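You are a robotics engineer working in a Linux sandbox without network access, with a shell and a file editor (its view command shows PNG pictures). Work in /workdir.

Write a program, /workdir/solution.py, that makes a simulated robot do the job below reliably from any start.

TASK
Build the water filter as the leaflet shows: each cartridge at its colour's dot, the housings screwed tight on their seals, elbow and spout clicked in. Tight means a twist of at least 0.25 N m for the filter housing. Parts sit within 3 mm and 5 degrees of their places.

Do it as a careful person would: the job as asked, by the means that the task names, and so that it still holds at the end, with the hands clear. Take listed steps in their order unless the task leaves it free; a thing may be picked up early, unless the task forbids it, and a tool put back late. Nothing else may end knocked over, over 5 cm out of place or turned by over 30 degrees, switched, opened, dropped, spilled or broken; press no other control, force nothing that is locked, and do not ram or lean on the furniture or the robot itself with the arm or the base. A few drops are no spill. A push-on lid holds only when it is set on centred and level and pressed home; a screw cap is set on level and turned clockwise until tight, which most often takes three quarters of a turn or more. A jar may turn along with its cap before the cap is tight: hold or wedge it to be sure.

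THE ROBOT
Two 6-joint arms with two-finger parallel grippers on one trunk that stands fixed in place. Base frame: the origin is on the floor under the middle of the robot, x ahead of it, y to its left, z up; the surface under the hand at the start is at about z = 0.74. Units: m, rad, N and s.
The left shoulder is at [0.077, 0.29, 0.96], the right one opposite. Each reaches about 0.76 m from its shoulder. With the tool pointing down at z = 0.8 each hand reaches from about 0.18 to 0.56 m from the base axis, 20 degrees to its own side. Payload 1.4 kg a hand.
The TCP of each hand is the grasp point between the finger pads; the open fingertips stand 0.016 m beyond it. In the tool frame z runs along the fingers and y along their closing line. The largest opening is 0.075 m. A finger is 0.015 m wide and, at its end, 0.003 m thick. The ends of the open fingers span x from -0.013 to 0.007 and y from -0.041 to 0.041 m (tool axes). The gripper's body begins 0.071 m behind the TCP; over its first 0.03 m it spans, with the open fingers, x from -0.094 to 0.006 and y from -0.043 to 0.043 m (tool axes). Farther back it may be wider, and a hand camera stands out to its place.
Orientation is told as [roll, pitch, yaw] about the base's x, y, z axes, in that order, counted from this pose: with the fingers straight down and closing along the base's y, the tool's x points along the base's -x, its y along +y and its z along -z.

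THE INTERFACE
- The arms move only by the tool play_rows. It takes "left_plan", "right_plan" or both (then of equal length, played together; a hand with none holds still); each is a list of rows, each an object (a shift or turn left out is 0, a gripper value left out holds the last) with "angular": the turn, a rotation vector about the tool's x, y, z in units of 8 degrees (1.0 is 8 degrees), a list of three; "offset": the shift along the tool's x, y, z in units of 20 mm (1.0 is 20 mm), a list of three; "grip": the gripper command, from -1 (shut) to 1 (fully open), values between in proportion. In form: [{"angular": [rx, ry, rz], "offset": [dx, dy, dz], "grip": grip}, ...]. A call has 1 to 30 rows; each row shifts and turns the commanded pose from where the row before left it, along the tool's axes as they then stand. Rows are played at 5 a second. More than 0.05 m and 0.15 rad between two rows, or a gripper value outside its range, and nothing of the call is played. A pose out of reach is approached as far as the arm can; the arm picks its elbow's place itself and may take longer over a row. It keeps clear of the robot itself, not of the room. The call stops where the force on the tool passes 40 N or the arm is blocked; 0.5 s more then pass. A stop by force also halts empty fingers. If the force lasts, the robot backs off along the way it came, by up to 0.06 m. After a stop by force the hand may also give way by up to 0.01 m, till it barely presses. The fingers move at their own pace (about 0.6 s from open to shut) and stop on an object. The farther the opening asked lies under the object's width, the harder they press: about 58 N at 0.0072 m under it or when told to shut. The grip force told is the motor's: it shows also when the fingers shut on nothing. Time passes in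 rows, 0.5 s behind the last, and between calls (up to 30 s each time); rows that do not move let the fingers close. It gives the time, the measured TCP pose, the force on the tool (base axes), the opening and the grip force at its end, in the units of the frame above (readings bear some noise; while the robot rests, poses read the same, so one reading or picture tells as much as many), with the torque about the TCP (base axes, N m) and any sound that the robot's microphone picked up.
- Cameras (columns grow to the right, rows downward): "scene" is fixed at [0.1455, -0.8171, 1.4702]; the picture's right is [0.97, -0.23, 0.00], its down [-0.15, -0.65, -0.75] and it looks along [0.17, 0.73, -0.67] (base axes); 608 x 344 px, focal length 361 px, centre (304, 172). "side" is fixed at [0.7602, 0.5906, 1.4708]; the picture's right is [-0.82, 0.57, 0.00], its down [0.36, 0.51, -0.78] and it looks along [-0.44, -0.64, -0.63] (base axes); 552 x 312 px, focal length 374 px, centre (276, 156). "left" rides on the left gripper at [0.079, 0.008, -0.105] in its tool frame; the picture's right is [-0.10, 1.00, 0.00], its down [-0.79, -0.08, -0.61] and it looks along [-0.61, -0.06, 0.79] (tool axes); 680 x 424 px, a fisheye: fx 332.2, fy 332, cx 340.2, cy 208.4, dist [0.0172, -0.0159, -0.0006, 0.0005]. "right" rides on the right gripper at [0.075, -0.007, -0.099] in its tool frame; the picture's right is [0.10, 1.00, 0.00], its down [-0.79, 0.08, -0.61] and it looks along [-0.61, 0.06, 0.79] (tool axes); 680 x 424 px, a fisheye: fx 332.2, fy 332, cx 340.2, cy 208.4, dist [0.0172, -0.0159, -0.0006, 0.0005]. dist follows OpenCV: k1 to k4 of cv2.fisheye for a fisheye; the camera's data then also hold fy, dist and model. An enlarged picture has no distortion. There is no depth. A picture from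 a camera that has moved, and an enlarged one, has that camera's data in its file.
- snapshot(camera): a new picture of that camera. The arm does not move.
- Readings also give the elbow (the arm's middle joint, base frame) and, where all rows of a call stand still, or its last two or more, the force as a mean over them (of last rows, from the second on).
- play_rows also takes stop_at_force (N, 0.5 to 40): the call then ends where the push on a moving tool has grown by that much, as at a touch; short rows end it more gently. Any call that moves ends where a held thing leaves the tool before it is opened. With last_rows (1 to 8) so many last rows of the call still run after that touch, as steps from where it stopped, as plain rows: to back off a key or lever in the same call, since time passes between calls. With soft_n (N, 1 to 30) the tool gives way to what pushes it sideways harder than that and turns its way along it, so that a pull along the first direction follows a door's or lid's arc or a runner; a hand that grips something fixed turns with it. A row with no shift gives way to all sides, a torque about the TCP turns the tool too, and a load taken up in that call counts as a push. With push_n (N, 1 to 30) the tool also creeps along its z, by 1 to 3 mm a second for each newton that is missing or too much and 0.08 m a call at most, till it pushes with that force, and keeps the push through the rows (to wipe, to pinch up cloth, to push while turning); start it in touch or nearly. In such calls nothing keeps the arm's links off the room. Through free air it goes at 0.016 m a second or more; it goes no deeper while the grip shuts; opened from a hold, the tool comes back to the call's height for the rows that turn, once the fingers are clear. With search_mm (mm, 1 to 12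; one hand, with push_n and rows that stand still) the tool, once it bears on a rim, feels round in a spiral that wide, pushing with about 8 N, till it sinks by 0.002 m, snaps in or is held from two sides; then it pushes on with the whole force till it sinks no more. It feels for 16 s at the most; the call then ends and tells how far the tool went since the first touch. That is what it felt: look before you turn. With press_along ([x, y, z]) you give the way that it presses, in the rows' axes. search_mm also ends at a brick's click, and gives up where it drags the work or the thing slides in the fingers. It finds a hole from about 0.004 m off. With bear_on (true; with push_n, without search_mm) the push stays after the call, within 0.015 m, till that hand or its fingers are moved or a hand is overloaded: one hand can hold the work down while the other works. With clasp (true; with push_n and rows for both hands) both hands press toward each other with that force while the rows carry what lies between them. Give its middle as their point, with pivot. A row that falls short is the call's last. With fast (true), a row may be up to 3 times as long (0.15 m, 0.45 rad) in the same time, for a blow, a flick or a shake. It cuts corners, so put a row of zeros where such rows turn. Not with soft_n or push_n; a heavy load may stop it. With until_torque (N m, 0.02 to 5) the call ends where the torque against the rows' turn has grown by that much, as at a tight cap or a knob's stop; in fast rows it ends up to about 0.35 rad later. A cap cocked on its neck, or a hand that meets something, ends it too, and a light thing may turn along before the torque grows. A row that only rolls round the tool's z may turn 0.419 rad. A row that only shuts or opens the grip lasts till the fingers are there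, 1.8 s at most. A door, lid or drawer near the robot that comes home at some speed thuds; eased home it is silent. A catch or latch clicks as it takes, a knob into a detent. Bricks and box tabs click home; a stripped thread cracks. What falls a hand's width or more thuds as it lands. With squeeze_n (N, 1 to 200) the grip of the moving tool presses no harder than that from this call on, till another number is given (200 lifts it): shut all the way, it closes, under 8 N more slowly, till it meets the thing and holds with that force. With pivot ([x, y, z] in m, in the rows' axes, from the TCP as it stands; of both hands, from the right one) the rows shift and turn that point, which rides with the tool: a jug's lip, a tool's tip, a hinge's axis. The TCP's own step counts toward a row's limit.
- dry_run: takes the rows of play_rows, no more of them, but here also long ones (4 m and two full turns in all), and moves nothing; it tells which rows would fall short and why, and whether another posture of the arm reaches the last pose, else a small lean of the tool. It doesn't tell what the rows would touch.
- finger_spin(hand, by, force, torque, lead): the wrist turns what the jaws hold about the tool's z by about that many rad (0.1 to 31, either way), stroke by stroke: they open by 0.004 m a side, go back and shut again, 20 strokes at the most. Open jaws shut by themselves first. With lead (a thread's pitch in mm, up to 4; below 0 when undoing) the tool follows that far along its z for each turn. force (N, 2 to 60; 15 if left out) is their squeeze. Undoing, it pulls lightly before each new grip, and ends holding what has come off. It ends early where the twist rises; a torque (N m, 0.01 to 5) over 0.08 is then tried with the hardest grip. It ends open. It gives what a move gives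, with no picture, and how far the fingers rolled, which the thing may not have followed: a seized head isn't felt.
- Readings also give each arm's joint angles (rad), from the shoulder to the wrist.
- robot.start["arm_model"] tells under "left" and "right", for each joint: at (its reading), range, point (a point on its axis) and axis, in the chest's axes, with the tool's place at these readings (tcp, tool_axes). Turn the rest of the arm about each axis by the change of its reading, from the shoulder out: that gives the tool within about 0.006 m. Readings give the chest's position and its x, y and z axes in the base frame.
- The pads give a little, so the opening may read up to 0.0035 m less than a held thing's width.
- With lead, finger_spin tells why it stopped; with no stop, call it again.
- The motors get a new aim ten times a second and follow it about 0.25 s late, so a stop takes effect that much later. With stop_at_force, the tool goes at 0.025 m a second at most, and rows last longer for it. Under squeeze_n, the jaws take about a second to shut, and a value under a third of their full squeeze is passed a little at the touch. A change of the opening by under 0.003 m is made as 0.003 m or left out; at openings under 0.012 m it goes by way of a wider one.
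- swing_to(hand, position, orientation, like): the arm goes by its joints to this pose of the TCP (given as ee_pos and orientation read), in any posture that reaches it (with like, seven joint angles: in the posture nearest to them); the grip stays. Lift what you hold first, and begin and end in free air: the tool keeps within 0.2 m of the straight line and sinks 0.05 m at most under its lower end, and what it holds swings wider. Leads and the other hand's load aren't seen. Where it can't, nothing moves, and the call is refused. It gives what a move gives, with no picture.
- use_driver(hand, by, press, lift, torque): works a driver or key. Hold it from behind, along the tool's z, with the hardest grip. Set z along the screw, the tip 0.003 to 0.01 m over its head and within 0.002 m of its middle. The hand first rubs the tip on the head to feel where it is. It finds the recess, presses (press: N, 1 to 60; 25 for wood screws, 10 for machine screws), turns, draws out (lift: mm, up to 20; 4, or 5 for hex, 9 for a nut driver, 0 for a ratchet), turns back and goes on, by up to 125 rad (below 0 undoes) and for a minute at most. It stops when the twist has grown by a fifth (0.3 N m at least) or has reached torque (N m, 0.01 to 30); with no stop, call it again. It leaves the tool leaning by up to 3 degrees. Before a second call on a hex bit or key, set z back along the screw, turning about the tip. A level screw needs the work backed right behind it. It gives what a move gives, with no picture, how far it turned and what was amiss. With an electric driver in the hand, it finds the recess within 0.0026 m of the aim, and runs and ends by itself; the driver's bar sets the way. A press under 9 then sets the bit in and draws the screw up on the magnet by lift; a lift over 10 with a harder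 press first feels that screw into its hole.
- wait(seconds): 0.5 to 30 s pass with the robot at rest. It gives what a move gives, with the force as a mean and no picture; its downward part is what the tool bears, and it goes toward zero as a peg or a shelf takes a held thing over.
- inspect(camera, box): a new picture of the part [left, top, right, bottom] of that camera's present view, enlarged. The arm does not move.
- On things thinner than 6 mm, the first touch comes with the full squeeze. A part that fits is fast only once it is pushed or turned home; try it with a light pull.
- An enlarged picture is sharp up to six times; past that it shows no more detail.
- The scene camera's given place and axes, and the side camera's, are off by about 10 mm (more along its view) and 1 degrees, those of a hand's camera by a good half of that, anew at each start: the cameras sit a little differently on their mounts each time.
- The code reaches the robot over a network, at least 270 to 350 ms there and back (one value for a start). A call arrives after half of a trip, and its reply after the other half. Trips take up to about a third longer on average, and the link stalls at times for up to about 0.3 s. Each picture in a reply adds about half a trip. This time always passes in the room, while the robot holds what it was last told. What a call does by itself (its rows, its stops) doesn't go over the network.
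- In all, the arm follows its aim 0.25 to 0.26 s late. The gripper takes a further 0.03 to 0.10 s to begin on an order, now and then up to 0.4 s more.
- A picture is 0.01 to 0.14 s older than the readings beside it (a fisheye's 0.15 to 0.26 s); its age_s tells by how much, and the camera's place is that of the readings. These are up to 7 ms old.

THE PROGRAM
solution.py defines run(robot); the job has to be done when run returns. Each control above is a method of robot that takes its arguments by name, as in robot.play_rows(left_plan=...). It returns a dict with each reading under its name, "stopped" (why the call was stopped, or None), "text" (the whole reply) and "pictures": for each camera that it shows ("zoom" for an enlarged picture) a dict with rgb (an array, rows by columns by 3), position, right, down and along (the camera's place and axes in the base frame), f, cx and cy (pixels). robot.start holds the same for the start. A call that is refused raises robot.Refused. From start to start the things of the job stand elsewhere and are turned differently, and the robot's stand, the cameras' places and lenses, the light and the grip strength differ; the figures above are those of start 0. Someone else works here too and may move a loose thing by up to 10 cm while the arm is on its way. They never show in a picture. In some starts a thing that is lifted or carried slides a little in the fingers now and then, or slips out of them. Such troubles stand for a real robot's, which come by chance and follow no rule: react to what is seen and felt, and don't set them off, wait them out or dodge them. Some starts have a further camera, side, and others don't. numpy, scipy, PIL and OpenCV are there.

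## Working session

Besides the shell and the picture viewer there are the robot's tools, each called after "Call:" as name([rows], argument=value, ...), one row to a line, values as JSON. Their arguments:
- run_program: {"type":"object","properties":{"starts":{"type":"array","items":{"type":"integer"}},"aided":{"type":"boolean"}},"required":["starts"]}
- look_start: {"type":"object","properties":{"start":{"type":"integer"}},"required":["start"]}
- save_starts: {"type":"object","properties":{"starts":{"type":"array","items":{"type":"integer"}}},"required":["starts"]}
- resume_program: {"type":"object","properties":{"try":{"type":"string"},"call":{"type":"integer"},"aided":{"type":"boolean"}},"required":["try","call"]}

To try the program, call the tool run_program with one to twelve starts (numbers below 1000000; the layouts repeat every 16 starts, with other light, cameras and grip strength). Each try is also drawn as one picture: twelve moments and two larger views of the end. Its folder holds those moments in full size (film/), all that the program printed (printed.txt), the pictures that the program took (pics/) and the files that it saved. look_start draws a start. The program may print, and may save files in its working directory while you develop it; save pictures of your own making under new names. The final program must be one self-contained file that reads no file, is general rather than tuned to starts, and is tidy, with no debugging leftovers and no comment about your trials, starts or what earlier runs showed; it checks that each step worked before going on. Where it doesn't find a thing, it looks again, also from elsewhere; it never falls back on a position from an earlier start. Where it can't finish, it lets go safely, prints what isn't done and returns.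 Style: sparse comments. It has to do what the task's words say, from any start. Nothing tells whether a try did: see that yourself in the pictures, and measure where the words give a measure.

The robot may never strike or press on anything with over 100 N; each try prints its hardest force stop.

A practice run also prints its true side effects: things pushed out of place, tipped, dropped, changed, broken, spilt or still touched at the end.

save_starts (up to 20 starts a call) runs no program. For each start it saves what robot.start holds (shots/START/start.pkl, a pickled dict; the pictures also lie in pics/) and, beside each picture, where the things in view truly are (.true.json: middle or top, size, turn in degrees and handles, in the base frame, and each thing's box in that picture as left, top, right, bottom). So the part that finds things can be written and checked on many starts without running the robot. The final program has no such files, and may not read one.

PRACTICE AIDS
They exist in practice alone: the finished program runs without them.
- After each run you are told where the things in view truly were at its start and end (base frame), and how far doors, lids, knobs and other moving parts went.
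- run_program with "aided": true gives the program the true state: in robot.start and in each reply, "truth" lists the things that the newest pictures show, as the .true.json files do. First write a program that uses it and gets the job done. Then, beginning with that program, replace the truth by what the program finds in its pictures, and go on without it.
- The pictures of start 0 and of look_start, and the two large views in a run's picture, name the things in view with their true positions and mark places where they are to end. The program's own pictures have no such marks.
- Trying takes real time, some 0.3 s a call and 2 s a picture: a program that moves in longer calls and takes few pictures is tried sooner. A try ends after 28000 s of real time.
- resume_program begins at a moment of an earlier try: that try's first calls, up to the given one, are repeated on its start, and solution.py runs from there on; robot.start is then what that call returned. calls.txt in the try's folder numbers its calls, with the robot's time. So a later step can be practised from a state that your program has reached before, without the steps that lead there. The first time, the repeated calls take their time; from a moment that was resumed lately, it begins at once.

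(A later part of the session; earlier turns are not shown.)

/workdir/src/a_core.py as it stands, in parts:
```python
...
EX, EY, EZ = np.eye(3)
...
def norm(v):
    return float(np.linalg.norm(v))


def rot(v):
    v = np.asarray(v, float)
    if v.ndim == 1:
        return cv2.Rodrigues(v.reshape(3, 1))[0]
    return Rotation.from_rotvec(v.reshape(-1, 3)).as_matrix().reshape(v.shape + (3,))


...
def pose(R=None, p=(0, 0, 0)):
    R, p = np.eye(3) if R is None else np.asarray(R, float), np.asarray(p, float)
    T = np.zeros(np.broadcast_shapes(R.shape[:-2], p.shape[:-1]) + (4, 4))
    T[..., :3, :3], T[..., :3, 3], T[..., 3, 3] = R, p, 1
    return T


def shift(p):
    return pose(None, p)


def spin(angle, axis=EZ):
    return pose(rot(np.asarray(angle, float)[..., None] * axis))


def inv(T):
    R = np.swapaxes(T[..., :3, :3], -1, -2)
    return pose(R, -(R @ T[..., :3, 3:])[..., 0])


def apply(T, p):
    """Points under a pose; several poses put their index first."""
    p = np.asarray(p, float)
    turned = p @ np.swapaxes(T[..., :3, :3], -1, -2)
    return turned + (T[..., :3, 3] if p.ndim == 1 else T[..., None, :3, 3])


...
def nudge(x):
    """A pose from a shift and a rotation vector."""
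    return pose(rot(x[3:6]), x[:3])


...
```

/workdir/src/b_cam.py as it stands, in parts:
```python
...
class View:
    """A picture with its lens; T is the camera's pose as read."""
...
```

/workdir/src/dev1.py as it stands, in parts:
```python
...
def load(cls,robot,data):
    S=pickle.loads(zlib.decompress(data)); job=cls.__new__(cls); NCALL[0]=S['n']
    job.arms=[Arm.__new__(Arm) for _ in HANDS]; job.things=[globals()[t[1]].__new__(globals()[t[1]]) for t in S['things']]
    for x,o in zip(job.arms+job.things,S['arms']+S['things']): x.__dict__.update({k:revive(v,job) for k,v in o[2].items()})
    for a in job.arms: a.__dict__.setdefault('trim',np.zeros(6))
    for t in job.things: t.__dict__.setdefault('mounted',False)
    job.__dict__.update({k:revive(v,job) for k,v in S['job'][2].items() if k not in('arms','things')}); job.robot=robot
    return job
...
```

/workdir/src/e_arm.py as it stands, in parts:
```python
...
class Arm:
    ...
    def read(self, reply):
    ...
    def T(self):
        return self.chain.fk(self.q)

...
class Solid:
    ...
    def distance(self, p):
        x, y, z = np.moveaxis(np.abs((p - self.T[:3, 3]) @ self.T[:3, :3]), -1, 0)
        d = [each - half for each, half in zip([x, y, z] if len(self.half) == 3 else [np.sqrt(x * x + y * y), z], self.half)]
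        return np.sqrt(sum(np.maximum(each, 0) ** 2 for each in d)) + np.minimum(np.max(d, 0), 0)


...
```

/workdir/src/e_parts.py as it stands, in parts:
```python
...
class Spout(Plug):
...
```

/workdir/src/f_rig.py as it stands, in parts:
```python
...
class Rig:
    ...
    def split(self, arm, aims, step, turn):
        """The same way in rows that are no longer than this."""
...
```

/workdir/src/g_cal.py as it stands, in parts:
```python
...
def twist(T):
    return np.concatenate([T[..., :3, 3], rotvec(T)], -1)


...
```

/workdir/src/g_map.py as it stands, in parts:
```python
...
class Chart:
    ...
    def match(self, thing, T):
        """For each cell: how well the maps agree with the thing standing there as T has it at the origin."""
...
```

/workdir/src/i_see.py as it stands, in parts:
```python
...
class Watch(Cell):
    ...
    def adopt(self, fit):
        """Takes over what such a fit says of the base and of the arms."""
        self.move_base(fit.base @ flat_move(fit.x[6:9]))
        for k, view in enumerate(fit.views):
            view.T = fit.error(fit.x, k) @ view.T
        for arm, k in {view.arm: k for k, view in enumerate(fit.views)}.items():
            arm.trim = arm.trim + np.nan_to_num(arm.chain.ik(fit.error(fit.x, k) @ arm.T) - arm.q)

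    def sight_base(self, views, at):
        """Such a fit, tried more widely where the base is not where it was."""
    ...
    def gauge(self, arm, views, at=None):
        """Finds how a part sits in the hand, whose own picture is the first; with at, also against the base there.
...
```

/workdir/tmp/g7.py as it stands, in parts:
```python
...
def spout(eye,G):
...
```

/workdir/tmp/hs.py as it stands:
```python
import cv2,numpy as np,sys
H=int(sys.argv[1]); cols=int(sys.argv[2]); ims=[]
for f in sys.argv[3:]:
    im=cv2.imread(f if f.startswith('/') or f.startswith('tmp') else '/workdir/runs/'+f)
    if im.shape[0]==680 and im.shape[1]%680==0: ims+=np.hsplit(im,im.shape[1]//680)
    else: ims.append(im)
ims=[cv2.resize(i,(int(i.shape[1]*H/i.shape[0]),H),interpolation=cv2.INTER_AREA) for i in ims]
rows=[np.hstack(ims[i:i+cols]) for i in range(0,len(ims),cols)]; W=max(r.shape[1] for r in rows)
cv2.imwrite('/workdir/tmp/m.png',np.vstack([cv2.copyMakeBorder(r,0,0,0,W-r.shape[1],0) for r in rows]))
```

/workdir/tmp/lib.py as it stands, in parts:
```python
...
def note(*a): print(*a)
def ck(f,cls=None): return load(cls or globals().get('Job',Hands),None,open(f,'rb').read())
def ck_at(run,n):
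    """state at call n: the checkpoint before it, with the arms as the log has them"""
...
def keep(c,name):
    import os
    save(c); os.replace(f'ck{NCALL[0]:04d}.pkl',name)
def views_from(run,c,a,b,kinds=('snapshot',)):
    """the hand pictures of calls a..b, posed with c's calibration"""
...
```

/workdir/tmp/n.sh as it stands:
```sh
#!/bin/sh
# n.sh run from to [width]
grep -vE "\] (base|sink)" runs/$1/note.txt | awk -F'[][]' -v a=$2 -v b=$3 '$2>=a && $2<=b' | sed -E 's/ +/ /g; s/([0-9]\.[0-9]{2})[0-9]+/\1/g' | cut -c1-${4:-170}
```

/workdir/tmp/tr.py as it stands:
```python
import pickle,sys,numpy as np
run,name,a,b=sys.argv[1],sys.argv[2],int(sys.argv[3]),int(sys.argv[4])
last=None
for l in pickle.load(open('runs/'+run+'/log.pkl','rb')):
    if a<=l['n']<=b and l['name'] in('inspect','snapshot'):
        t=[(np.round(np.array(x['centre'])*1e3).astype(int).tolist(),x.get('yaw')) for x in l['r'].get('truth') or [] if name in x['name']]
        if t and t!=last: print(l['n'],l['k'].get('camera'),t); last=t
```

```bash
cd /workdir && sh tmp/n.sh 057_start78 625 800 150 | grep -v "gauge first"; ls runs/057_start78 | grep -E "f(6[3-9]|7)"; python tmp/tr.py 057_start78 spout 640 730
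```

```text
[629] seize [ 0.14 -0.89 0.19 1.19 -3.33 2.10] 0.01 0.01
[631] gauge spout 0.77 65 [ 1.52 -0.11 0.73 3.48 -11.56 1.37] [ 0. 0. 0. 0. 0. 0. 0. -0. -0.]
[631] hand over spout right
[635] gauge spout 0.81 63 [ -0.24 0.29 0.00 -12.57 -9.06 1.31] [ 0. 0. 0. 0. 0. 0. 0. -0. 0.]
[638] gauge spout 0.47 183 [ -0.74 -0.26 1.61 -16.53 -30.73 7.42] [ 0. 0. 0. -0.76 1.20 -0.69 -0.19 -0.36 0.54 ]
[641] seize [-0.03 0.91 -0.24 -0.47 6.07 -1.27] 0.01 0.01
[644] gauge spout 0.55 112 [ 1.28 1.63 6.22 10.40 -22.71 26.16 ] [ 0. 0. 0. -0. -0. -0. 0. -0. 0.]
[652] gauge spout 0.53 120 [ 6.83 -0.35 -7.41 15.11 16.99 -13.54] [ 0.66 0.24 0.97 0.18 -0.00 0.19 0.00 -2.37 0.52]
[656] gauge spout 0.54 112 [ 2.96 0.50 -0.75 30.11 17.44 -33.39] [ 0.27 -0.18 0.80 0.17 0.05 0.36 -0.13 -1.36 -0.40]
[662] left 28.7
[662] TROUBLE plug_in Trouble('the spout did not go down on its seat') 
[670] gauge spout 0.52 109 [-18.60 1.07 0.73 -17.33 28.00 -20.11] [ 0.06 0.52 0.88 0.93 0.09 1.02 -2.35 -4.88 -0.24]
[676] gauge spout 0.52 221 [ -0.40 -0.21 0.68 13.85 0.85 -16.91] [-0.29 -0.67 -0.81 -0.70 -0.78 -1.26 -0.09 0.79 0.59]
[680] gauge spout 0.52 132 [ 11.05 0.19 11.78 12.49 -20.37 -18.60] [-0.13 -0.31 -0.57 -0.05 0.66 0.19 0.01 -0.72 0.22]
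[688] left 13.8
[688] TROUBLE plug_in Trouble('the spout did not go down on its seat') 
[696] gauge spout 0.5 115 [ -5.46 -1.48 -8.03 11.67 -48.46 -23.39] [ 0.01 -0.43 0.15 -0.29 0.21 -1.04 0.40 -0.85 -0.37]
[700] gauge spout 0.47 111 [ 1.98 -1.53 -0.94 -26.01 -54.21 -64.72] [ 0.32 0.41 0.00 -0.32 -0.03 0.10 -1.90 -5.05 -0.14]
[704] gauge spout 0.41 90 [ 0.82 -0.03 1.09 4.60 -6.50 5.21] [-0.09 0.05 1.46 0.32 0.21 -0.43 -0.81 -2.39 -0.85]
[711] left 18.0
[711] TROUBLE plug_in Trouble('the spout did not go down on its seat') 
[736] look over spout 0.51 [ 8.91 -0.02 -2.92 0. -55.11 0.55]
[739] pick spout left 0.78 [1.04 2.48 0. ]
[743] seize [ 0.04 -0.74 -0.33 -0.20 2.72 -0.53] 0.01 0.01
[745] gauge spout 0.74 72 [ 1.57 0.56 -0.26 13.05 3.50 -8.17 ] [0. 0. 0. 0. 0. 0. 0. 0. 0.]
[751] gauge spout 0.69 74 [ 0.72 -1.18 -0.28 21.99 -10.77 -6.66] [ 0.88 0.31 0.26 0.75 -0.11 0.84 -0.60 -3.24 0.22]
[762] left 1.3
[762] CHECKPOINT
[762] strength 15.69 20.48
[765] gauge spout 0.62 156 [ -0.86 0.86 0.19 -15.12 -8.61 18.13] [-0.91 -0.35 -0.85 0.25 0.90 0.10 0.98 -1.00 0.87]
[766] snap 10.0 [ 0. 0. -1.] [ 1.05 -0.04 -0.99 1.94 -9.81 -8.85] [ 0.5 0.9 12. ]
[767] snap 12.0 [ 0. 0. -1.] [ 2.65 -0.62 -2.49 -11.59 -21.13 -5.80] [-2.8 3.5 12. ]
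[770] gauge spout 0.56 135 [ 1.51 -0.30 -0.98 -30.36 -11.46 19.86] [ 0.86 0.01 0.66 0.03 -0.80 0.58 0.20 -3.06 0.91]
[771] snap 14.0 [ 0. 0. -1.] [ 0.03 -0.72 -1.78 -6.75 -6.40 -7.66] [ 1.9 -4.9 10.2]
[772] snap 16.0 [ 0.1 0. -1. ] [-0.14 -1.54 -2.46 0.34 -6.40 -6.39] [ 0.5 -0.2 18.1]
[775] gauge spout 0.67 151 [ 1.38 -0.06 -1.56 -33.37 0.82 29.23 ] [-0.00 -0.92 -1.07 -0.22 0.37 0.76 0.50 -1.49 -0.03]
[776] SOUND heard: snap ['stopped', 'text', 'time_s', 'chest position', 'chest axes', 'heard', 'truth', 'pictures']
[776] snap 18.0 [ 0.2 0. -1. ] [ -0.21 -0.03 -1.68 -7.48 -11.22 -8.51] [-4.2 2.8 18.2]
[782] on base spout [0.69, 0.68, 0.61, 0.65, 0.65, 0.61] 191 [151.93 8.18 29.89 -11.50 -10.35 -50.21]
[783] DONE spout [('swan-neck spou', [194.3, 7.7, 125.0], 116.0, [0.09, 0.01, 0.18])]
[783] CHECKPOINT
f631_gauge.jpg
f635_gauge.jpg
f638_gauge.jpg
f644_gauge.jpg
f652_gauge.jpg
f656_gauge.jpg
f670_gauge.jpg
f676_gauge.jpg
f680_gauge.jpg
f696_gauge.jpg
f700_gauge.jpg
f704_gauge.jpg
f745_gauge.jpg
f751_gauge.jpg
f765_gauge.jpg
f770_gauge.jpg
f775_gauge.jpg
f782_onbase.jpg
644 left [([513, 98, 1149], -16.0)]
649 left [([365, 147, 889], 117.0)]
652 right [([365, 148, 889], 117.0)]
654 left [([363, 147, 881], 116.0)]
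668 left [([364, 146, 881], 114.0)]
672 left [([372, 148, 882], 112.0)]
678 left [([373, 153, 882], 112.0)]
694 left [([363, 149, 895], 110.0)]
696 right [([363, 149, 894], 110.0)]
698 left [([374, 152, 890], 109.0)]
700 right [([374, 152, 889], 109.0)]
702 left [([375, 154, 888], 108.0)]
722 left [([487, 463, 747], -101.0)]
```

```bash
cd /workdir && python tmp/hs.py 400 4 057_start78/f638_gauge.jpg 057_start78/f644_gauge.jpg 057_start78/f652_gauge.jpg 057_start78/f656_gauge.jpg 057_start78/f670_gauge.jpg 057_start78/f765_gauge.jpg 057_start78/f775_gauge.jpg
```

```text
(no output)
```

View /workdir/tmp/m.png

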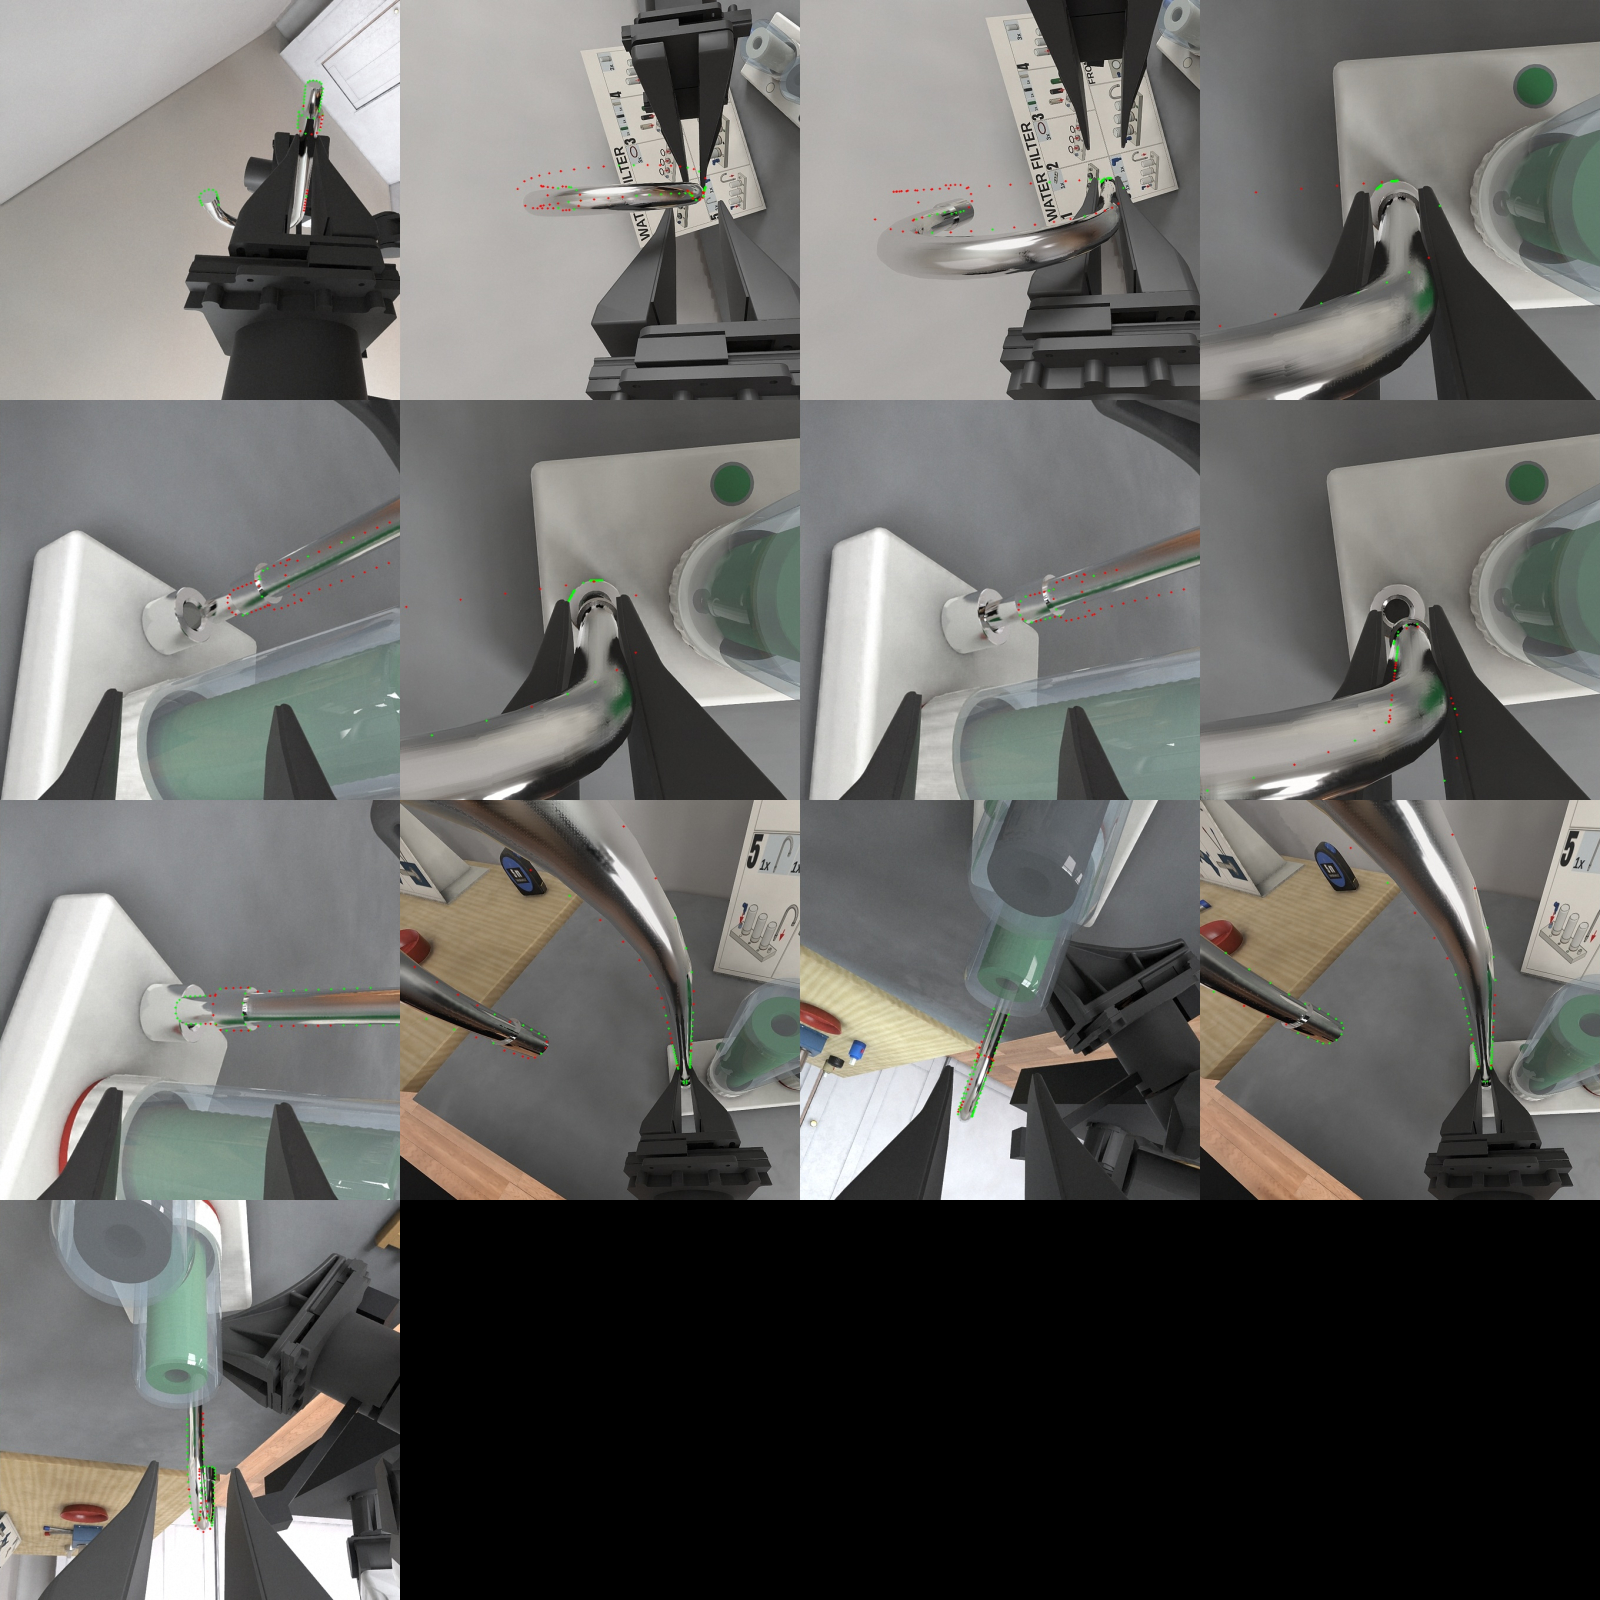

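```bash
cd /workdir && cat > tmp/p4.py <<'E'
exec(open('tmp/lib.py').read())
import re
for f in sorted(glob.glob('runs/057_start*/ck*')+glob.glob('runs/049_start*/ck*')):
    n=int(f[-8:-4])
    if n<520: continue
    try: c=ck(f)
    except Exception as e: continue
    for a in c.arms:
        if a.held is c.spout:
            eye=(a.grasp@a.mount)[:3,3]
            near=min(s.distance(eye) for s in Spout.solids)
            notes=[(int(m.group(1)),m.group(2)) for m in (re.match(r'\[(\d+)\] (.*)',l) for l in open(f[:-10]+'note.txt')) if m]
            sh=[t.split()[2] for k,t in notes if t.startswith('gauge spout') and n-22<k<n+22]
            S=[t.split()[2][:4] for k,t in notes if t.startswith('strength') and k==n]
            print(f[5:16],n,a.name,'z %.0f'%(a.grasp[2,3]*1e3),'dir',a.grasp[:3,2].round(2),'eye',(eye*1e3).round(),'near %.0f axis %.0f'%(near*1e3,norm(eye[:2])*1e3),S,' '.join(sh))
E
python tmp/p4.py; cat tmp/q9.py
```

```text
057_start65 706 left z 109 dir [-0.04 -0.47 -0.88] eye [ -2. -29. 244.] near 70 axis 29 ['32'] 0.62 0.49 0.64 0.47 0.61 0.51
057_start66 640 left z 133 dir [ 0.81  0.47 -0.34] eye [-117.  -58.   92.] near 124 axis 130 ['10.4'] 0.85 0.75 0.72
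057_start66 663 right z 134 dir [ 0.44  0.25 -0.86] eye [  7.  12. 258.] near 77 axis 14 ['29.2'] 0.72 0.58 0.57
057_start69 989 left z 133 dir [ 0.81  0.47 -0.34] eye [-128.  -65.   93.] near 137 axis 143 ['10.6'] 0.67 0.7 0.8 0.7
057_start69 1021 right z 134 dir [ 0.32  0.56 -0.77] eye [ -9.  -0. 273.] near 95 axis 9 ['22.8'] 0.69 0.78
057_start70 720 left z 135 dir [ 0.81  0.48 -0.34] eye [-121.  -54.   98.] near 127 axis 133 ['11.3'] 0.72 0.77 0.79 0.73
057_start70 748 left z 70 dir [ 0.    0.94 -0.34] eye [ -13. -125.   34.] near 118 axis 126 ['14.3'] 0.73 0.7 0.7 0.73
057_start71 614 left z 132 dir [ 0.81  0.48 -0.34] eye [-133.  -68.   92.] near 143 axis 149 ['10.8'] 0.71 0.73 0.77 0.65
057_start71 643 right z 133 dir [ 0.34 -0.   -0.94] eye [-112.   -8.  203.] near 119 axis 112 ['32'] 0.65 0.65
057_start72 755 left z 134 dir [ 0.82  0.46 -0.35] eye [-109.  -62.  104.] near 120 axis 126 ['10.2'] 0.67 0.72 0.74 0.76
057_start72 787 right z 133 dir [ 0.56  0.32 -0.76] eye [ -6.   4. 276.] near 97 axis 7 ['19.0'] 0.66
057_start72 813 right z 134 dir [ 0.56  0.32 -0.76] eye [ -6.   4. 277.] near 97 axis 7 ['19.4'] 0.63
057_start72 835 right z 133 dir [ 0.81  0.47 -0.34] eye [-123.  -78.   85.] near 140 axis 146 ['18.9'] 0.63 0.67
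057_start74 858 left z 100 dir [-0.01 -0.94 -0.35] eye [  6. 130.  62.] near 124 axis 130 ['15.3'] 0.79 0.63 0.65
057_start76 821 left z 104 dir [ 0.   -0.48 -0.88] eye [ -6. -24. 225.] near 54 axis 25 ['26.7'] 0.61 0.72 0.66 0.68 0.63
057_start77 748 left z 135 dir [ 0.82  0.47 -0.34] eye [-120.  -62.   99.] near 129 axis 135 ['12.8'] 0.72 0.72 0.79 0.76
057_start78 762 left z 51 dir [-0.04 -0.77 -0.63] eye [ -1.  41. 182.] near 39 axis 41 ['20.4'] 0.74 0.69 0.62 0.56 0.67
057_start80 851 right z 129 dir [-0.04  1.    0.  ] eye [   9. -120.   48.] near 114 axis 120 ['13.0'] 0.69 0.77 0.74 0.74 0.73
057_start80 884 right z 134 dir [ 0.32  0.56 -0.76] eye [-10.  -5. 269.] near 91 axis 11 ['20.3'] 0.73 0.72 0.65
exec(open('/workdir/tmp/lib.py').read())
N=[]
def note(*a): N.append(a)
for r in RUNS[int(sys.argv[1])::4]:
    c=offline(r,Job); B=c.base.T; line=r[-2:]
    for k in range(3):
        c.seals[k].T=B@shift(SEATS[k]+EZ*.03); c.cartridges[k].T=B@shift(SEATS[k]+EZ*BOSS_TOP); c.housings[k].T=B@shift(SEATS[k]+EZ*.034)
    for p in (c.elbow,c.spout):
        try:
            ends=c.ends(p,p.seat); a,g,w=c.best_pick(p,ends); line+=f' | {p.name} ends '+str([(int(np.isfinite(e).sum()),round(float(e.min()),1)) for e in ends.values()])+' pick '+a.name
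            for _ in range(3):
                hold=single(g,w); cost,_=c.stances(a,p,B@p.seat,hold,p.rise,slack=.003)
                if np.isfinite(cost[0]): line+=' S%.0f'%a.strength(a.chain.ik(B@p.seat@g),(B@p.seat)[:3,3]); break
                tool,turn,g2,w2=c.best_meeting(a,p,hold,ends); o=c.other(a)
                gp=arm_gaps(*a.balls(a.chain.ik(tool),w,NO_LOAD),*o.balls(o.chain.ik(tool@inv(g)@turn@g2),w2,NO_LOAD))
                line+=' >%.0fmm'%(gp*1e3); a,g,w=o,g2,w2
        except Trouble as e: line+=' NO'
        p.T=B@p.seat; a,g,w=c.best_push(p); line+=' best %.0f'%a.strength(a.chain.ik(p.T@g),p.T[:3,3])
    print(line,flush=True)
```

```bash
cd /workdir && cp -r src tmp/src_bak6 && cat > tmp/g1.py <<'E'
# builds gauge cases of the upright spout near its port
exec(open('tmp/lib.py').read())
import re
cases=[]
for run in sorted(glob.glob('runs/057_start*')):
    notes=[(int(m.group(1)),m.group(2)) for m in (re.match(r'\[(\d+)\] (.*)',l) for l in open(run+'/note.txt')) if m]
    L=pickle.load(open(run+'/log.pkl','rb')); 
    tb=[t for l in L for t in (l['r'].get('truth') or []) if 'base' in t['name']][-1]
    TB=pose(rot(EZ*np.radians(tb['yaw'])),tb['centre'][:2]+[.74])
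    for k,(n,t) in enumerate(notes):
        if not t.startswith('gauge spout') or not any(m==n and u.startswith('base') for m,u in notes): continue
        c=ck_at(run,n); ins=[l for l in L if l['name']=='inspect' and l['n']<=n]
        holder=min(c.arms,key=lambda a:a.width)
        first=[l['n'] for l in ins if l['k']['camera']==holder.name][-1]
        tr=[t for l in ins if l['n']>=first for t in l['r'].get('truth') or [] if 'spout' in t['name']]
        if not tr: tr=[t for l in ins for t in l['r'].get('truth') or [] if 'spout' in t['name']]
        V=views_from(run,c,first,n,('inspect',))
        for a in c.arms: a.held=None; a.torque=np.zeros(6); a.sense=np.zeros(6)
        X=inv(TB)@pose(rot(EZ*np.radians(tr[-1]['yaw'])),tr[-1]['centre'])@shift([-.04225,0,-.0945])
        NCALL[0]=n; keep(c,'tmp/gc/%s_%d.pkl'%(run[-2:],n))
        for v in V: v.arm=v.arm.name; v.cache={}; v.truth=None
        pickle.dump((holder.name,X,[v.__dict__ for v in V]),open('tmp/gc/%s_%d.v'%(run[-2:],n),'wb'))
        print(run[-2:],n,holder.name,len(V),t[:25],(X[:3,3]*1e3).round(1),round(np.degrees(np.arctan2(X[1,0],X[0,0]))),flush=True)
E
mkdir -p tmp/gc; cat src/b_cam.py | head -60; python tmp/g1.py 2>&1 | grep -v CHECK
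```

```text
# ---------------------------------------------------------------- pictures

class View:
    """A picture with its lens; T is the camera's pose as read."""

    def __init__(self, pic):
        self.rgb = np.asarray(pic['rgb'])
        self.h, self.w = self.rgb.shape[:2]
        self.f = np.array([pic['f'], pic.get('fy', pic['f'])], float)
        self.c = np.array([pic['cx'], pic['cy']], float) - 0.5
        self.k = np.array(pic['dist'], float) if pic.get('model') == 'fisheye' else None
        R = np.array([pic['right'], pic['down'], pic['along']], float).T
        self.T = pose(Rotation.from_matrix(R).as_matrix(), pic['position'])
        self.zoom = max(1.0, self.f[0] / 332) if self.k is None else 1.0
        self.blocked = np.full((self.h, self.w), 9.0, np.float16)

    @property
    @lru_cache(4)
    def soft(self):
        return cv2.GaussianBlur(self.rgb.astype(np.float32), (0, 0), 0.7)

    def slopes(self, blur):
        img = cv2.GaussianBlur(self.soft, (0, 0), blur)
        gx, gy = (cv2.Sobel(img, cv2.CV_32F, a, 1 - a, scale=blur / 4) for a in (1, 0))
        return gx, gy, img @ np.float32(LIGHT)

    def edges(self):
        """The strength of sharp edges round each pixel, as a tensor of their directions."""
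        gx, gy = (cv2.Sobel(self.soft, cv2.CV_32F, a, 1 - a, scale=0.25) for a in (1, 0))
        tensor = np.dstack([each @ np.float32(LIGHT) for each in (gx * gx, gx * gy, gy * gy)])
        size = tensor[..., 0] + tensor[..., 2] + 1e-6
        sharp = np.sqrt(size) - cv2.erode(np.sqrt(size), np.ones((5, 5), np.uint8))
        worth = ramp(sharp / (0.7 + self.grain() + 0.01 * self.soft @ np.float32(LIGHT)), 0.6, 2.5)
        return cv2.GaussianBlur(tensor * (worth / size)[..., None], (0, 0), 1.5)

    @lru_cache(4)
    def grain(self):
        step = self.soft[::5, 2:] - self.soft[::5, :-2]
        return float(np.sqrt(np.median((step * step).mean(-1))))

    def clear(self, uv, depth):
        """Whether points lie in the picture and nothing known stands before them."""
        u, v = np.round(uv[..., 0]).astype(int), np.round(uv[..., 1]).astype(int)
        ok = (u > 2) & (v > 2) & (u < self.w - 3) & (v < self.h - 3)
        if self.k is not None:
            ok &= lengths(uv - self.c) < 1.06 * self.f[0]
        return ok & (depth < self.blocked[np.clip(v, 0, self.h - 1), np.clip(u, 0, self.w - 1)])

    def bend(self, th):
        t = th * th
        return th * (1 + t * (self.k[0] + t * (self.k[1] + t * (self.k[2] + t * self.k[3]))))

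    def pixel(self, p):
        """Pixels of points in the camera's frame."""
        if self.k is None:
            return self.c + self.f * p[..., :2] / np.maximum(p[..., 2:], 1e-4)
        r = np.hypot(p[..., 0], p[..., 1]) + 1e-12
        th = np.arctan2(r, p[..., 2])
65 691 left 2 gauge spout 0.62 97 [ 1.6 [150.9   1.6  48.5] -5
65 695 left 2 gauge spout 0.49 99 [ -0. [149.7   7.9  56.5] -5
65 699 left 2 gauge spout 0.64 92 [-0.2 [150.1   6.5  55.5] -7
65 709 left 2 gauge spout 0.47 128 [-0. [151.5   6.6  31.5] -7
65 715 left 2 gauge spout 0.61 157 [  2 [151.6   7.4  31.5] -8
65 721 left 2 gauge spout 0.51 125 [  0 [152.3   6.7  31.5] -8
66 632 left 3 gauge spout 0.75 180 [-0. [150.7   6.   54.5] 0
66 643 left 2 gauge spout 0.72 162 [ 0. [152.8   9.3  32.5] 1
66 666 right 2 gauge spout 0.58 179 [ 0. [151.8   8.5  31.5] 2
66 671 right 2 gauge spout 0.57 183 [  0 [150.8   9.3  31.5] 1
69 978 left 3 gauge spout 0.7 182 [ -0. [154.1   5.   54.5] 0
69 992 left 2 gauge spout 0.8 162 [ 0.7 [152.4   7.6  31.5] 0
69 997 left 2 gauge spout 0.7 144 [ -1. [153.8   9.4  31.5] 1
69 1025 right 2 gauge spout 0.69 177 [ 1. [151.2   7.6  32.5] 1
69 1030 right 2 gauge spout 0.78 132 [  1 [152.2   7.9  31.5] 1
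70 704 left 3 gauge spout 0.72 161 [  1 [150.5   5.5  50.5] 1
70 710 left 3 gauge spout 0.77 162 [ 0. [150.9   9.2  54.5] 0
70 724 left 2 gauge spout 0.79 137 [-0. [152.9   8.9  31.5] 0
70 729 left 2 gauge spout 0.73 145 [-0. [156.1  10.5  31.5] 0
70 751 left 2 gauge spout 0.7 132 [ -0. [151.9   8.3  32.5] 1
70 756 left 2 gauge spout 0.7 133 [-0.7 [151.8   8.8  31.5] -1
70 761 left 2 gauge spout 0.73 129 [-0. [151.9   9.8  31.5] -1
71 598 left 3 gauge spout 0.71 183 [-1. [149.    3.1  53.5] -1
71 604 left 3 gauge spout 0.73 180 [ 1. [151.    3.3  53.5] 0
71 617 left 2 gauge spout 0.77 156 [ 0. [153.1   7.2  31.5] 0
71 622 left 2 gauge spout 0.65 193 [-0. [155.2   8.1  30.5] 0
71 646 right 2 gauge spout 0.65 106 [-0. [152.1   6.2  31.5] 0
72 743 left 3 gauge spout 0.72 178 [  1 [149.3   4.2  55.5] 0
72 758 left 2 gauge spout 0.74 164 [ 0. [152.1   6.5  32.5] 0
72 763 left 2 gauge spout 0.76 175 [  0 [154.6   7.8  31.5] 0
72 790 right 2 gauge spout 0.66 143 [ 0. [152.7   7.6  32.5] 1
72 816 right 2 gauge spout 0.63 132 [-1. [152.7   7.6  31.5] 1
72 838 right 2 gauge spout 0.67 191 [  0 [152.4   7.4  32.5] 0
74 848 left 3 gauge spout 0.63 191 [  0 [149.7   9.1  56.5] 0
74 861 left 2 gauge spout 0.65 127 [ 0. [152.4   8.1  31.5] -1
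76 811 left 2 gauge spout 0.72 99 [-0.0 [152.6   8.7  55.5] -1
76 824 left 2 gauge spout 0.66 151 [-1. [152.6   8.   31.5] 0
76 829 left 2 gauge spout 0.68 155 [  1 [151.7   9.2  31.5] -1
76 834 left 2 gauge spout 0.63 162 [ 1. [152.6   8.7  31.5] -1
77 732 left 3 gauge spout 0.72 186 [  1 [150.1   2.9  50.5] 1
77 738 left 3 gauge spout 0.72 186 [ 0. [151.    7.1  57.5] 0
77 751 left 2 gauge spout 0.79 152 [-0. [151.7   7.6  31.5] 1
77 756 left 2 gauge spout 0.76 154 [ -0 [154.5   8.5  30.5] 1
78 652 left 2 gauge spout 0.53 120 [  6 [152.7  16.   54.5] -1
78 656 left 2 gauge spout 0.54 112 [  2 [152.8  19.   46.5] -2
78 670 left 2 gauge spout 0.52 109 [-18 [151.5  20.   46.5] -4
78 676 left 3 gauge spout 0.52 221 [ -0 [149.7  13.5  47.5] -6
78 680 left 2 gauge spout 0.52 132 [ 11 [153.6  10.3  47.5] -6
78 696 left 2 gauge spout 0.5 115 [ -5. [155.   22.4  59.5] -8
78 700 left 2 gauge spout 0.47 111 [  1 [152.6  12.   54.5] -9
78 704 left 2 gauge spout 0.41 90 [ 0.8 [154.   10.9  53.5] -10
78 751 left 2 gauge spout 0.69 74 [  0. [150.3   8.6  56.5] 0
78 765 left 2 gauge spout 0.62 156 [ -0 [152.1   8.4  31.5] -1
78 770 left 2 gauge spout 0.56 135 [  1 [152.1   9.1  31.5] -2
78 775 left 2 gauge spout 0.67 151 [  1 [153.    8.7  31.5] -2
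80 841 right 3 gauge spout 0.77 204 [-0. [150.8   5.5  56.5] 0
80 854 right 2 gauge spout 0.74 180 [ -0 [151.6   7.8  31.5] 1
80 859 right 2 gauge spout 0.74 173 [ -1 [150.6   7.7  31.5] 1
80 864 right 2 gauge spout 0.73 151 [ -1 [150.6   8.7  31.5] 1
80 887 right 2 gauge spout 0.72 130 [ 1. [150.6   8.7  33.5] 1
80 892 right 2 gauge spout 0.65 150 [  0 [150.7   6.7  31.5] 1
```

```bash
cd /workdir && cat > tmp/g2.py <<'E'
exec(open('tmp/lib.py').read())
def note(*a): pass
FITS=[]
def drawfit(f,n): FITS.append(f)
if len(sys.argv)>2: exec(open(sys.argv[2]).read())
names='65_691 65_695 65_699 65_709 65_715 65_721 66_666 66_671 69_1025 72_790 76_811 76_824 76_834 78_652 78_656 78_670 78_680 78_696 78_704 78_751 78_770 80_887 70_710 74_861'.split()
def case(nm):
    c=ck(f'tmp/gc/{nm}.pkl'); h,X,VD=pickle.load(open(f'tmp/gc/{nm}.v','rb')); V=[]
    for d in VD:
        v=View.__new__(View); v.__dict__.update(d); v.arm=getattr(c,d['arm']); V.append(v)
    a=getattr(c,h); a.held=c.spout; a.span=.012; c.spout.mounted=False
    for t in c.things[2:]:
        if t is not c.spout and getattr(t,'done',0): pass
    return c,a,X,V
if __name__=='__main__':
  tot=[]
  for nm in names[int(sys.argv[1])::2]:
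    rng=np.random.default_rng(3); line=nm.ljust(8); t0=time.process_time()
    for k in range(5):
        c,a,X,V=case(nm); at=apply(c.base.T@X,.02*EZ)
        c.adopt(c.sight_base(V,at))
        g=inv(c.base.T@X)@a.T
        if k: g=spin(rng.normal()*.1)@g@nudge(rng.normal(size=6)*[.003,.0005,.003,.01,.04,.01])
        a.grasp=g
        try: s=c.gauge(a,V,at)
        except Trouble as e: line+=' LOST'; continue
        D=inv(X)@inv(c.base.T)@c.spout.T; e=twist(D)
        bad=norm(e[:2])>.004 or abs(e[2])>.004; ybad=abs(e[5])>.045
        line+=' | %.2f %4.1f %+4.1f %+5.1f%s'%(s,norm(e[:2])*1e3,e[2]*1e3,np.degrees(e[5]),'P'*int(bad)+'Y'*int(ybad)+' '*(2-int(bad)-int(ybad))); tot.append((bad,ybad))
    print(line,'%.0fs'%(time.process_time()-t0),flush=True)
  print(np.sum(tot,0),len(tot))
E
export OMP_NUM_THREADS=1 OPENBLAS_NUM_THREADS=1; (python tmp/g2.py 0 > tmp/o0 2>&1 & python tmp/g2.py 1 > tmp/o1 2>&1; wait); sort tmp/o0 tmp/o1
```

```text
            ~~~~~~~~~~~~^^^^^^
    c.adopt(c.sight_base(V,at))
  File "/workdir/tmp/g2.py", line 21, in <module>
  File "<string>", line 2051, in sight_base
65_691   | 0.61  4.3 +0.0  -1.5P  | 0.71  5.1 +0.6  -9.2PY | 0.69  2.9 -1.6  +1.9   | 0.68  3.5 -0.5  +6.1Y  | 0.67  4.7 +0.4  -9.8PY 12s
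65_695   | 0.55  5.4 +1.9  +0.4P  | 0.49  4.3 +1.8 -11.1PY | 0.50  4.9 +2.0  +4.1PY | 0.57  2.2 -1.3  +4.6Y  | 0.59  5.8 +2.3  -8.6PY 59s
65_699   | 0.62  4.4 +2.9  +2.6PY | 0.47  0.8 +1.6  -9.8Y  | 0.71  3.0 +1.1  +1.5   | 0.73  2.8 +1.1 +108.9Y  | 0.66  2.7 +1.1  -8.5Y  51s
65_709   | 0.68  1.1 -0.9  -0.0   | 0.45  2.2 -2.7  -9.4Y  | 0.62  1.2 -0.2  +0.3   | 0.58  2.1 -1.1  +5.3Y  | 0.50  7.0 +1.9 -10.2PY 42s
65_715   | 0.58  1.0 -1.1  -0.1   | 0.35  8.5 +3.0 -12.6PY | 0.60  1.2 -1.2  -0.1   | 0.63  1.6 -0.5  -0.0   | 0.64  1.7 -0.5  -0.0   68s
65_721   | 0.56  1.3 -0.4  -0.3   | 0.56  8.1 +1.8 +106.0PY | 0.62  2.9 -1.7  +0.5   | 0.56  4.8 -1.0  -0.1P  | 0.38  8.9 +0.3  -9.3PY 67s
66_666   | 0.58  0.5 -0.9  -0.4   | 0.53  5.1 -2.4  -2.5P  | 0.57  0.4 -0.5  -0.6   | 0.59  0.8 -1.0  -0.5   | 0.54  1.0 -1.3  -0.5   68s
66_671   | 0.59  1.4 -1.9  +0.2   | 0.45  3.7 -0.4 -12.4Y  | 0.58  0.9 -1.7  -0.0   | 0.58  0.9 -2.0  +0.1   | 0.45  3.2 -0.6  -8.0Y  58s
72_790   | 0.58  1.2 -1.8  +0.9   | 0.55  4.2 -2.5  +1.4P  | 0.60  2.6 -1.9  +0.5   | 0.58  2.1 -1.7  +1.8   | 0.68  5.7 +1.3 -154.4PY 60s
74_861   | 0.67  1.1 -0.1  -0.4   | 0.52  1.8 +0.1  -9.0Y  | 0.67  1.6 -2.5  +0.6   | 0.58  1.5 +0.5  +4.7Y  | 0.63  0.9 +0.4  -0.2   34s
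76_824   | 0.61  2.1 -1.0  -0.6   | 0.55  4.8 +0.1  +4.4PY | 0.54  4.2 -0.1  +0.7P  | 0.53  3.6 +0.2  +4.7Y  | 0.51  0.5 +0.7  -7.5Y  45s
78_652   | 0.47 11.0 +3.0  +0.2P  | 0.59  9.0 +1.5 -10.9PY | 0.62  9.6 +0.5  +3.7PY | 0.55  8.9 +1.4  +6.3PY | 0.48  9.3 +0.7  -8.3PY 60s
78_670   | 0.56  4.5 +1.4  +0.3P  | 0.63  4.6 +1.4 -11.5PY | 0.56 17.4 +9.3  +1.6P  | 0.48  4.7 +2.2  +6.4PY | 0.53  5.3 +1.7  -7.1PY 53s
78_696   | 0.60  3.0 +1.6  -0.0   | 0.56  0.9 +0.8 -12.6Y  | 0.64  1.4 +0.7  +1.3   | 0.58  0.6 +0.5  +6.1Y  | 0.51  1.4 +0.5  -9.3Y  28s
78_751   | 0.66  0.9 -0.1  -0.8   | 0.62  6.4 +3.9 -12.7PY | 0.54  3.3 -0.6  +1.6   | 0.62  0.9 +0.0  +4.7Y  | 0.67  0.9 -0.1  -9.9Y  19s
80_887   | 0.69  1.6 -1.6  -0.2   | 0.55  1.9 -1.5 -10.4Y  | 0.68  1.7 -1.4  -0.1   | 0.66  6.2 +1.0  +1.7P  | 0.66  1.7 -1.8  -0.3   35s
Lost: the base is not where it was
Traceback (most recent call last):
[24 31] 60
```

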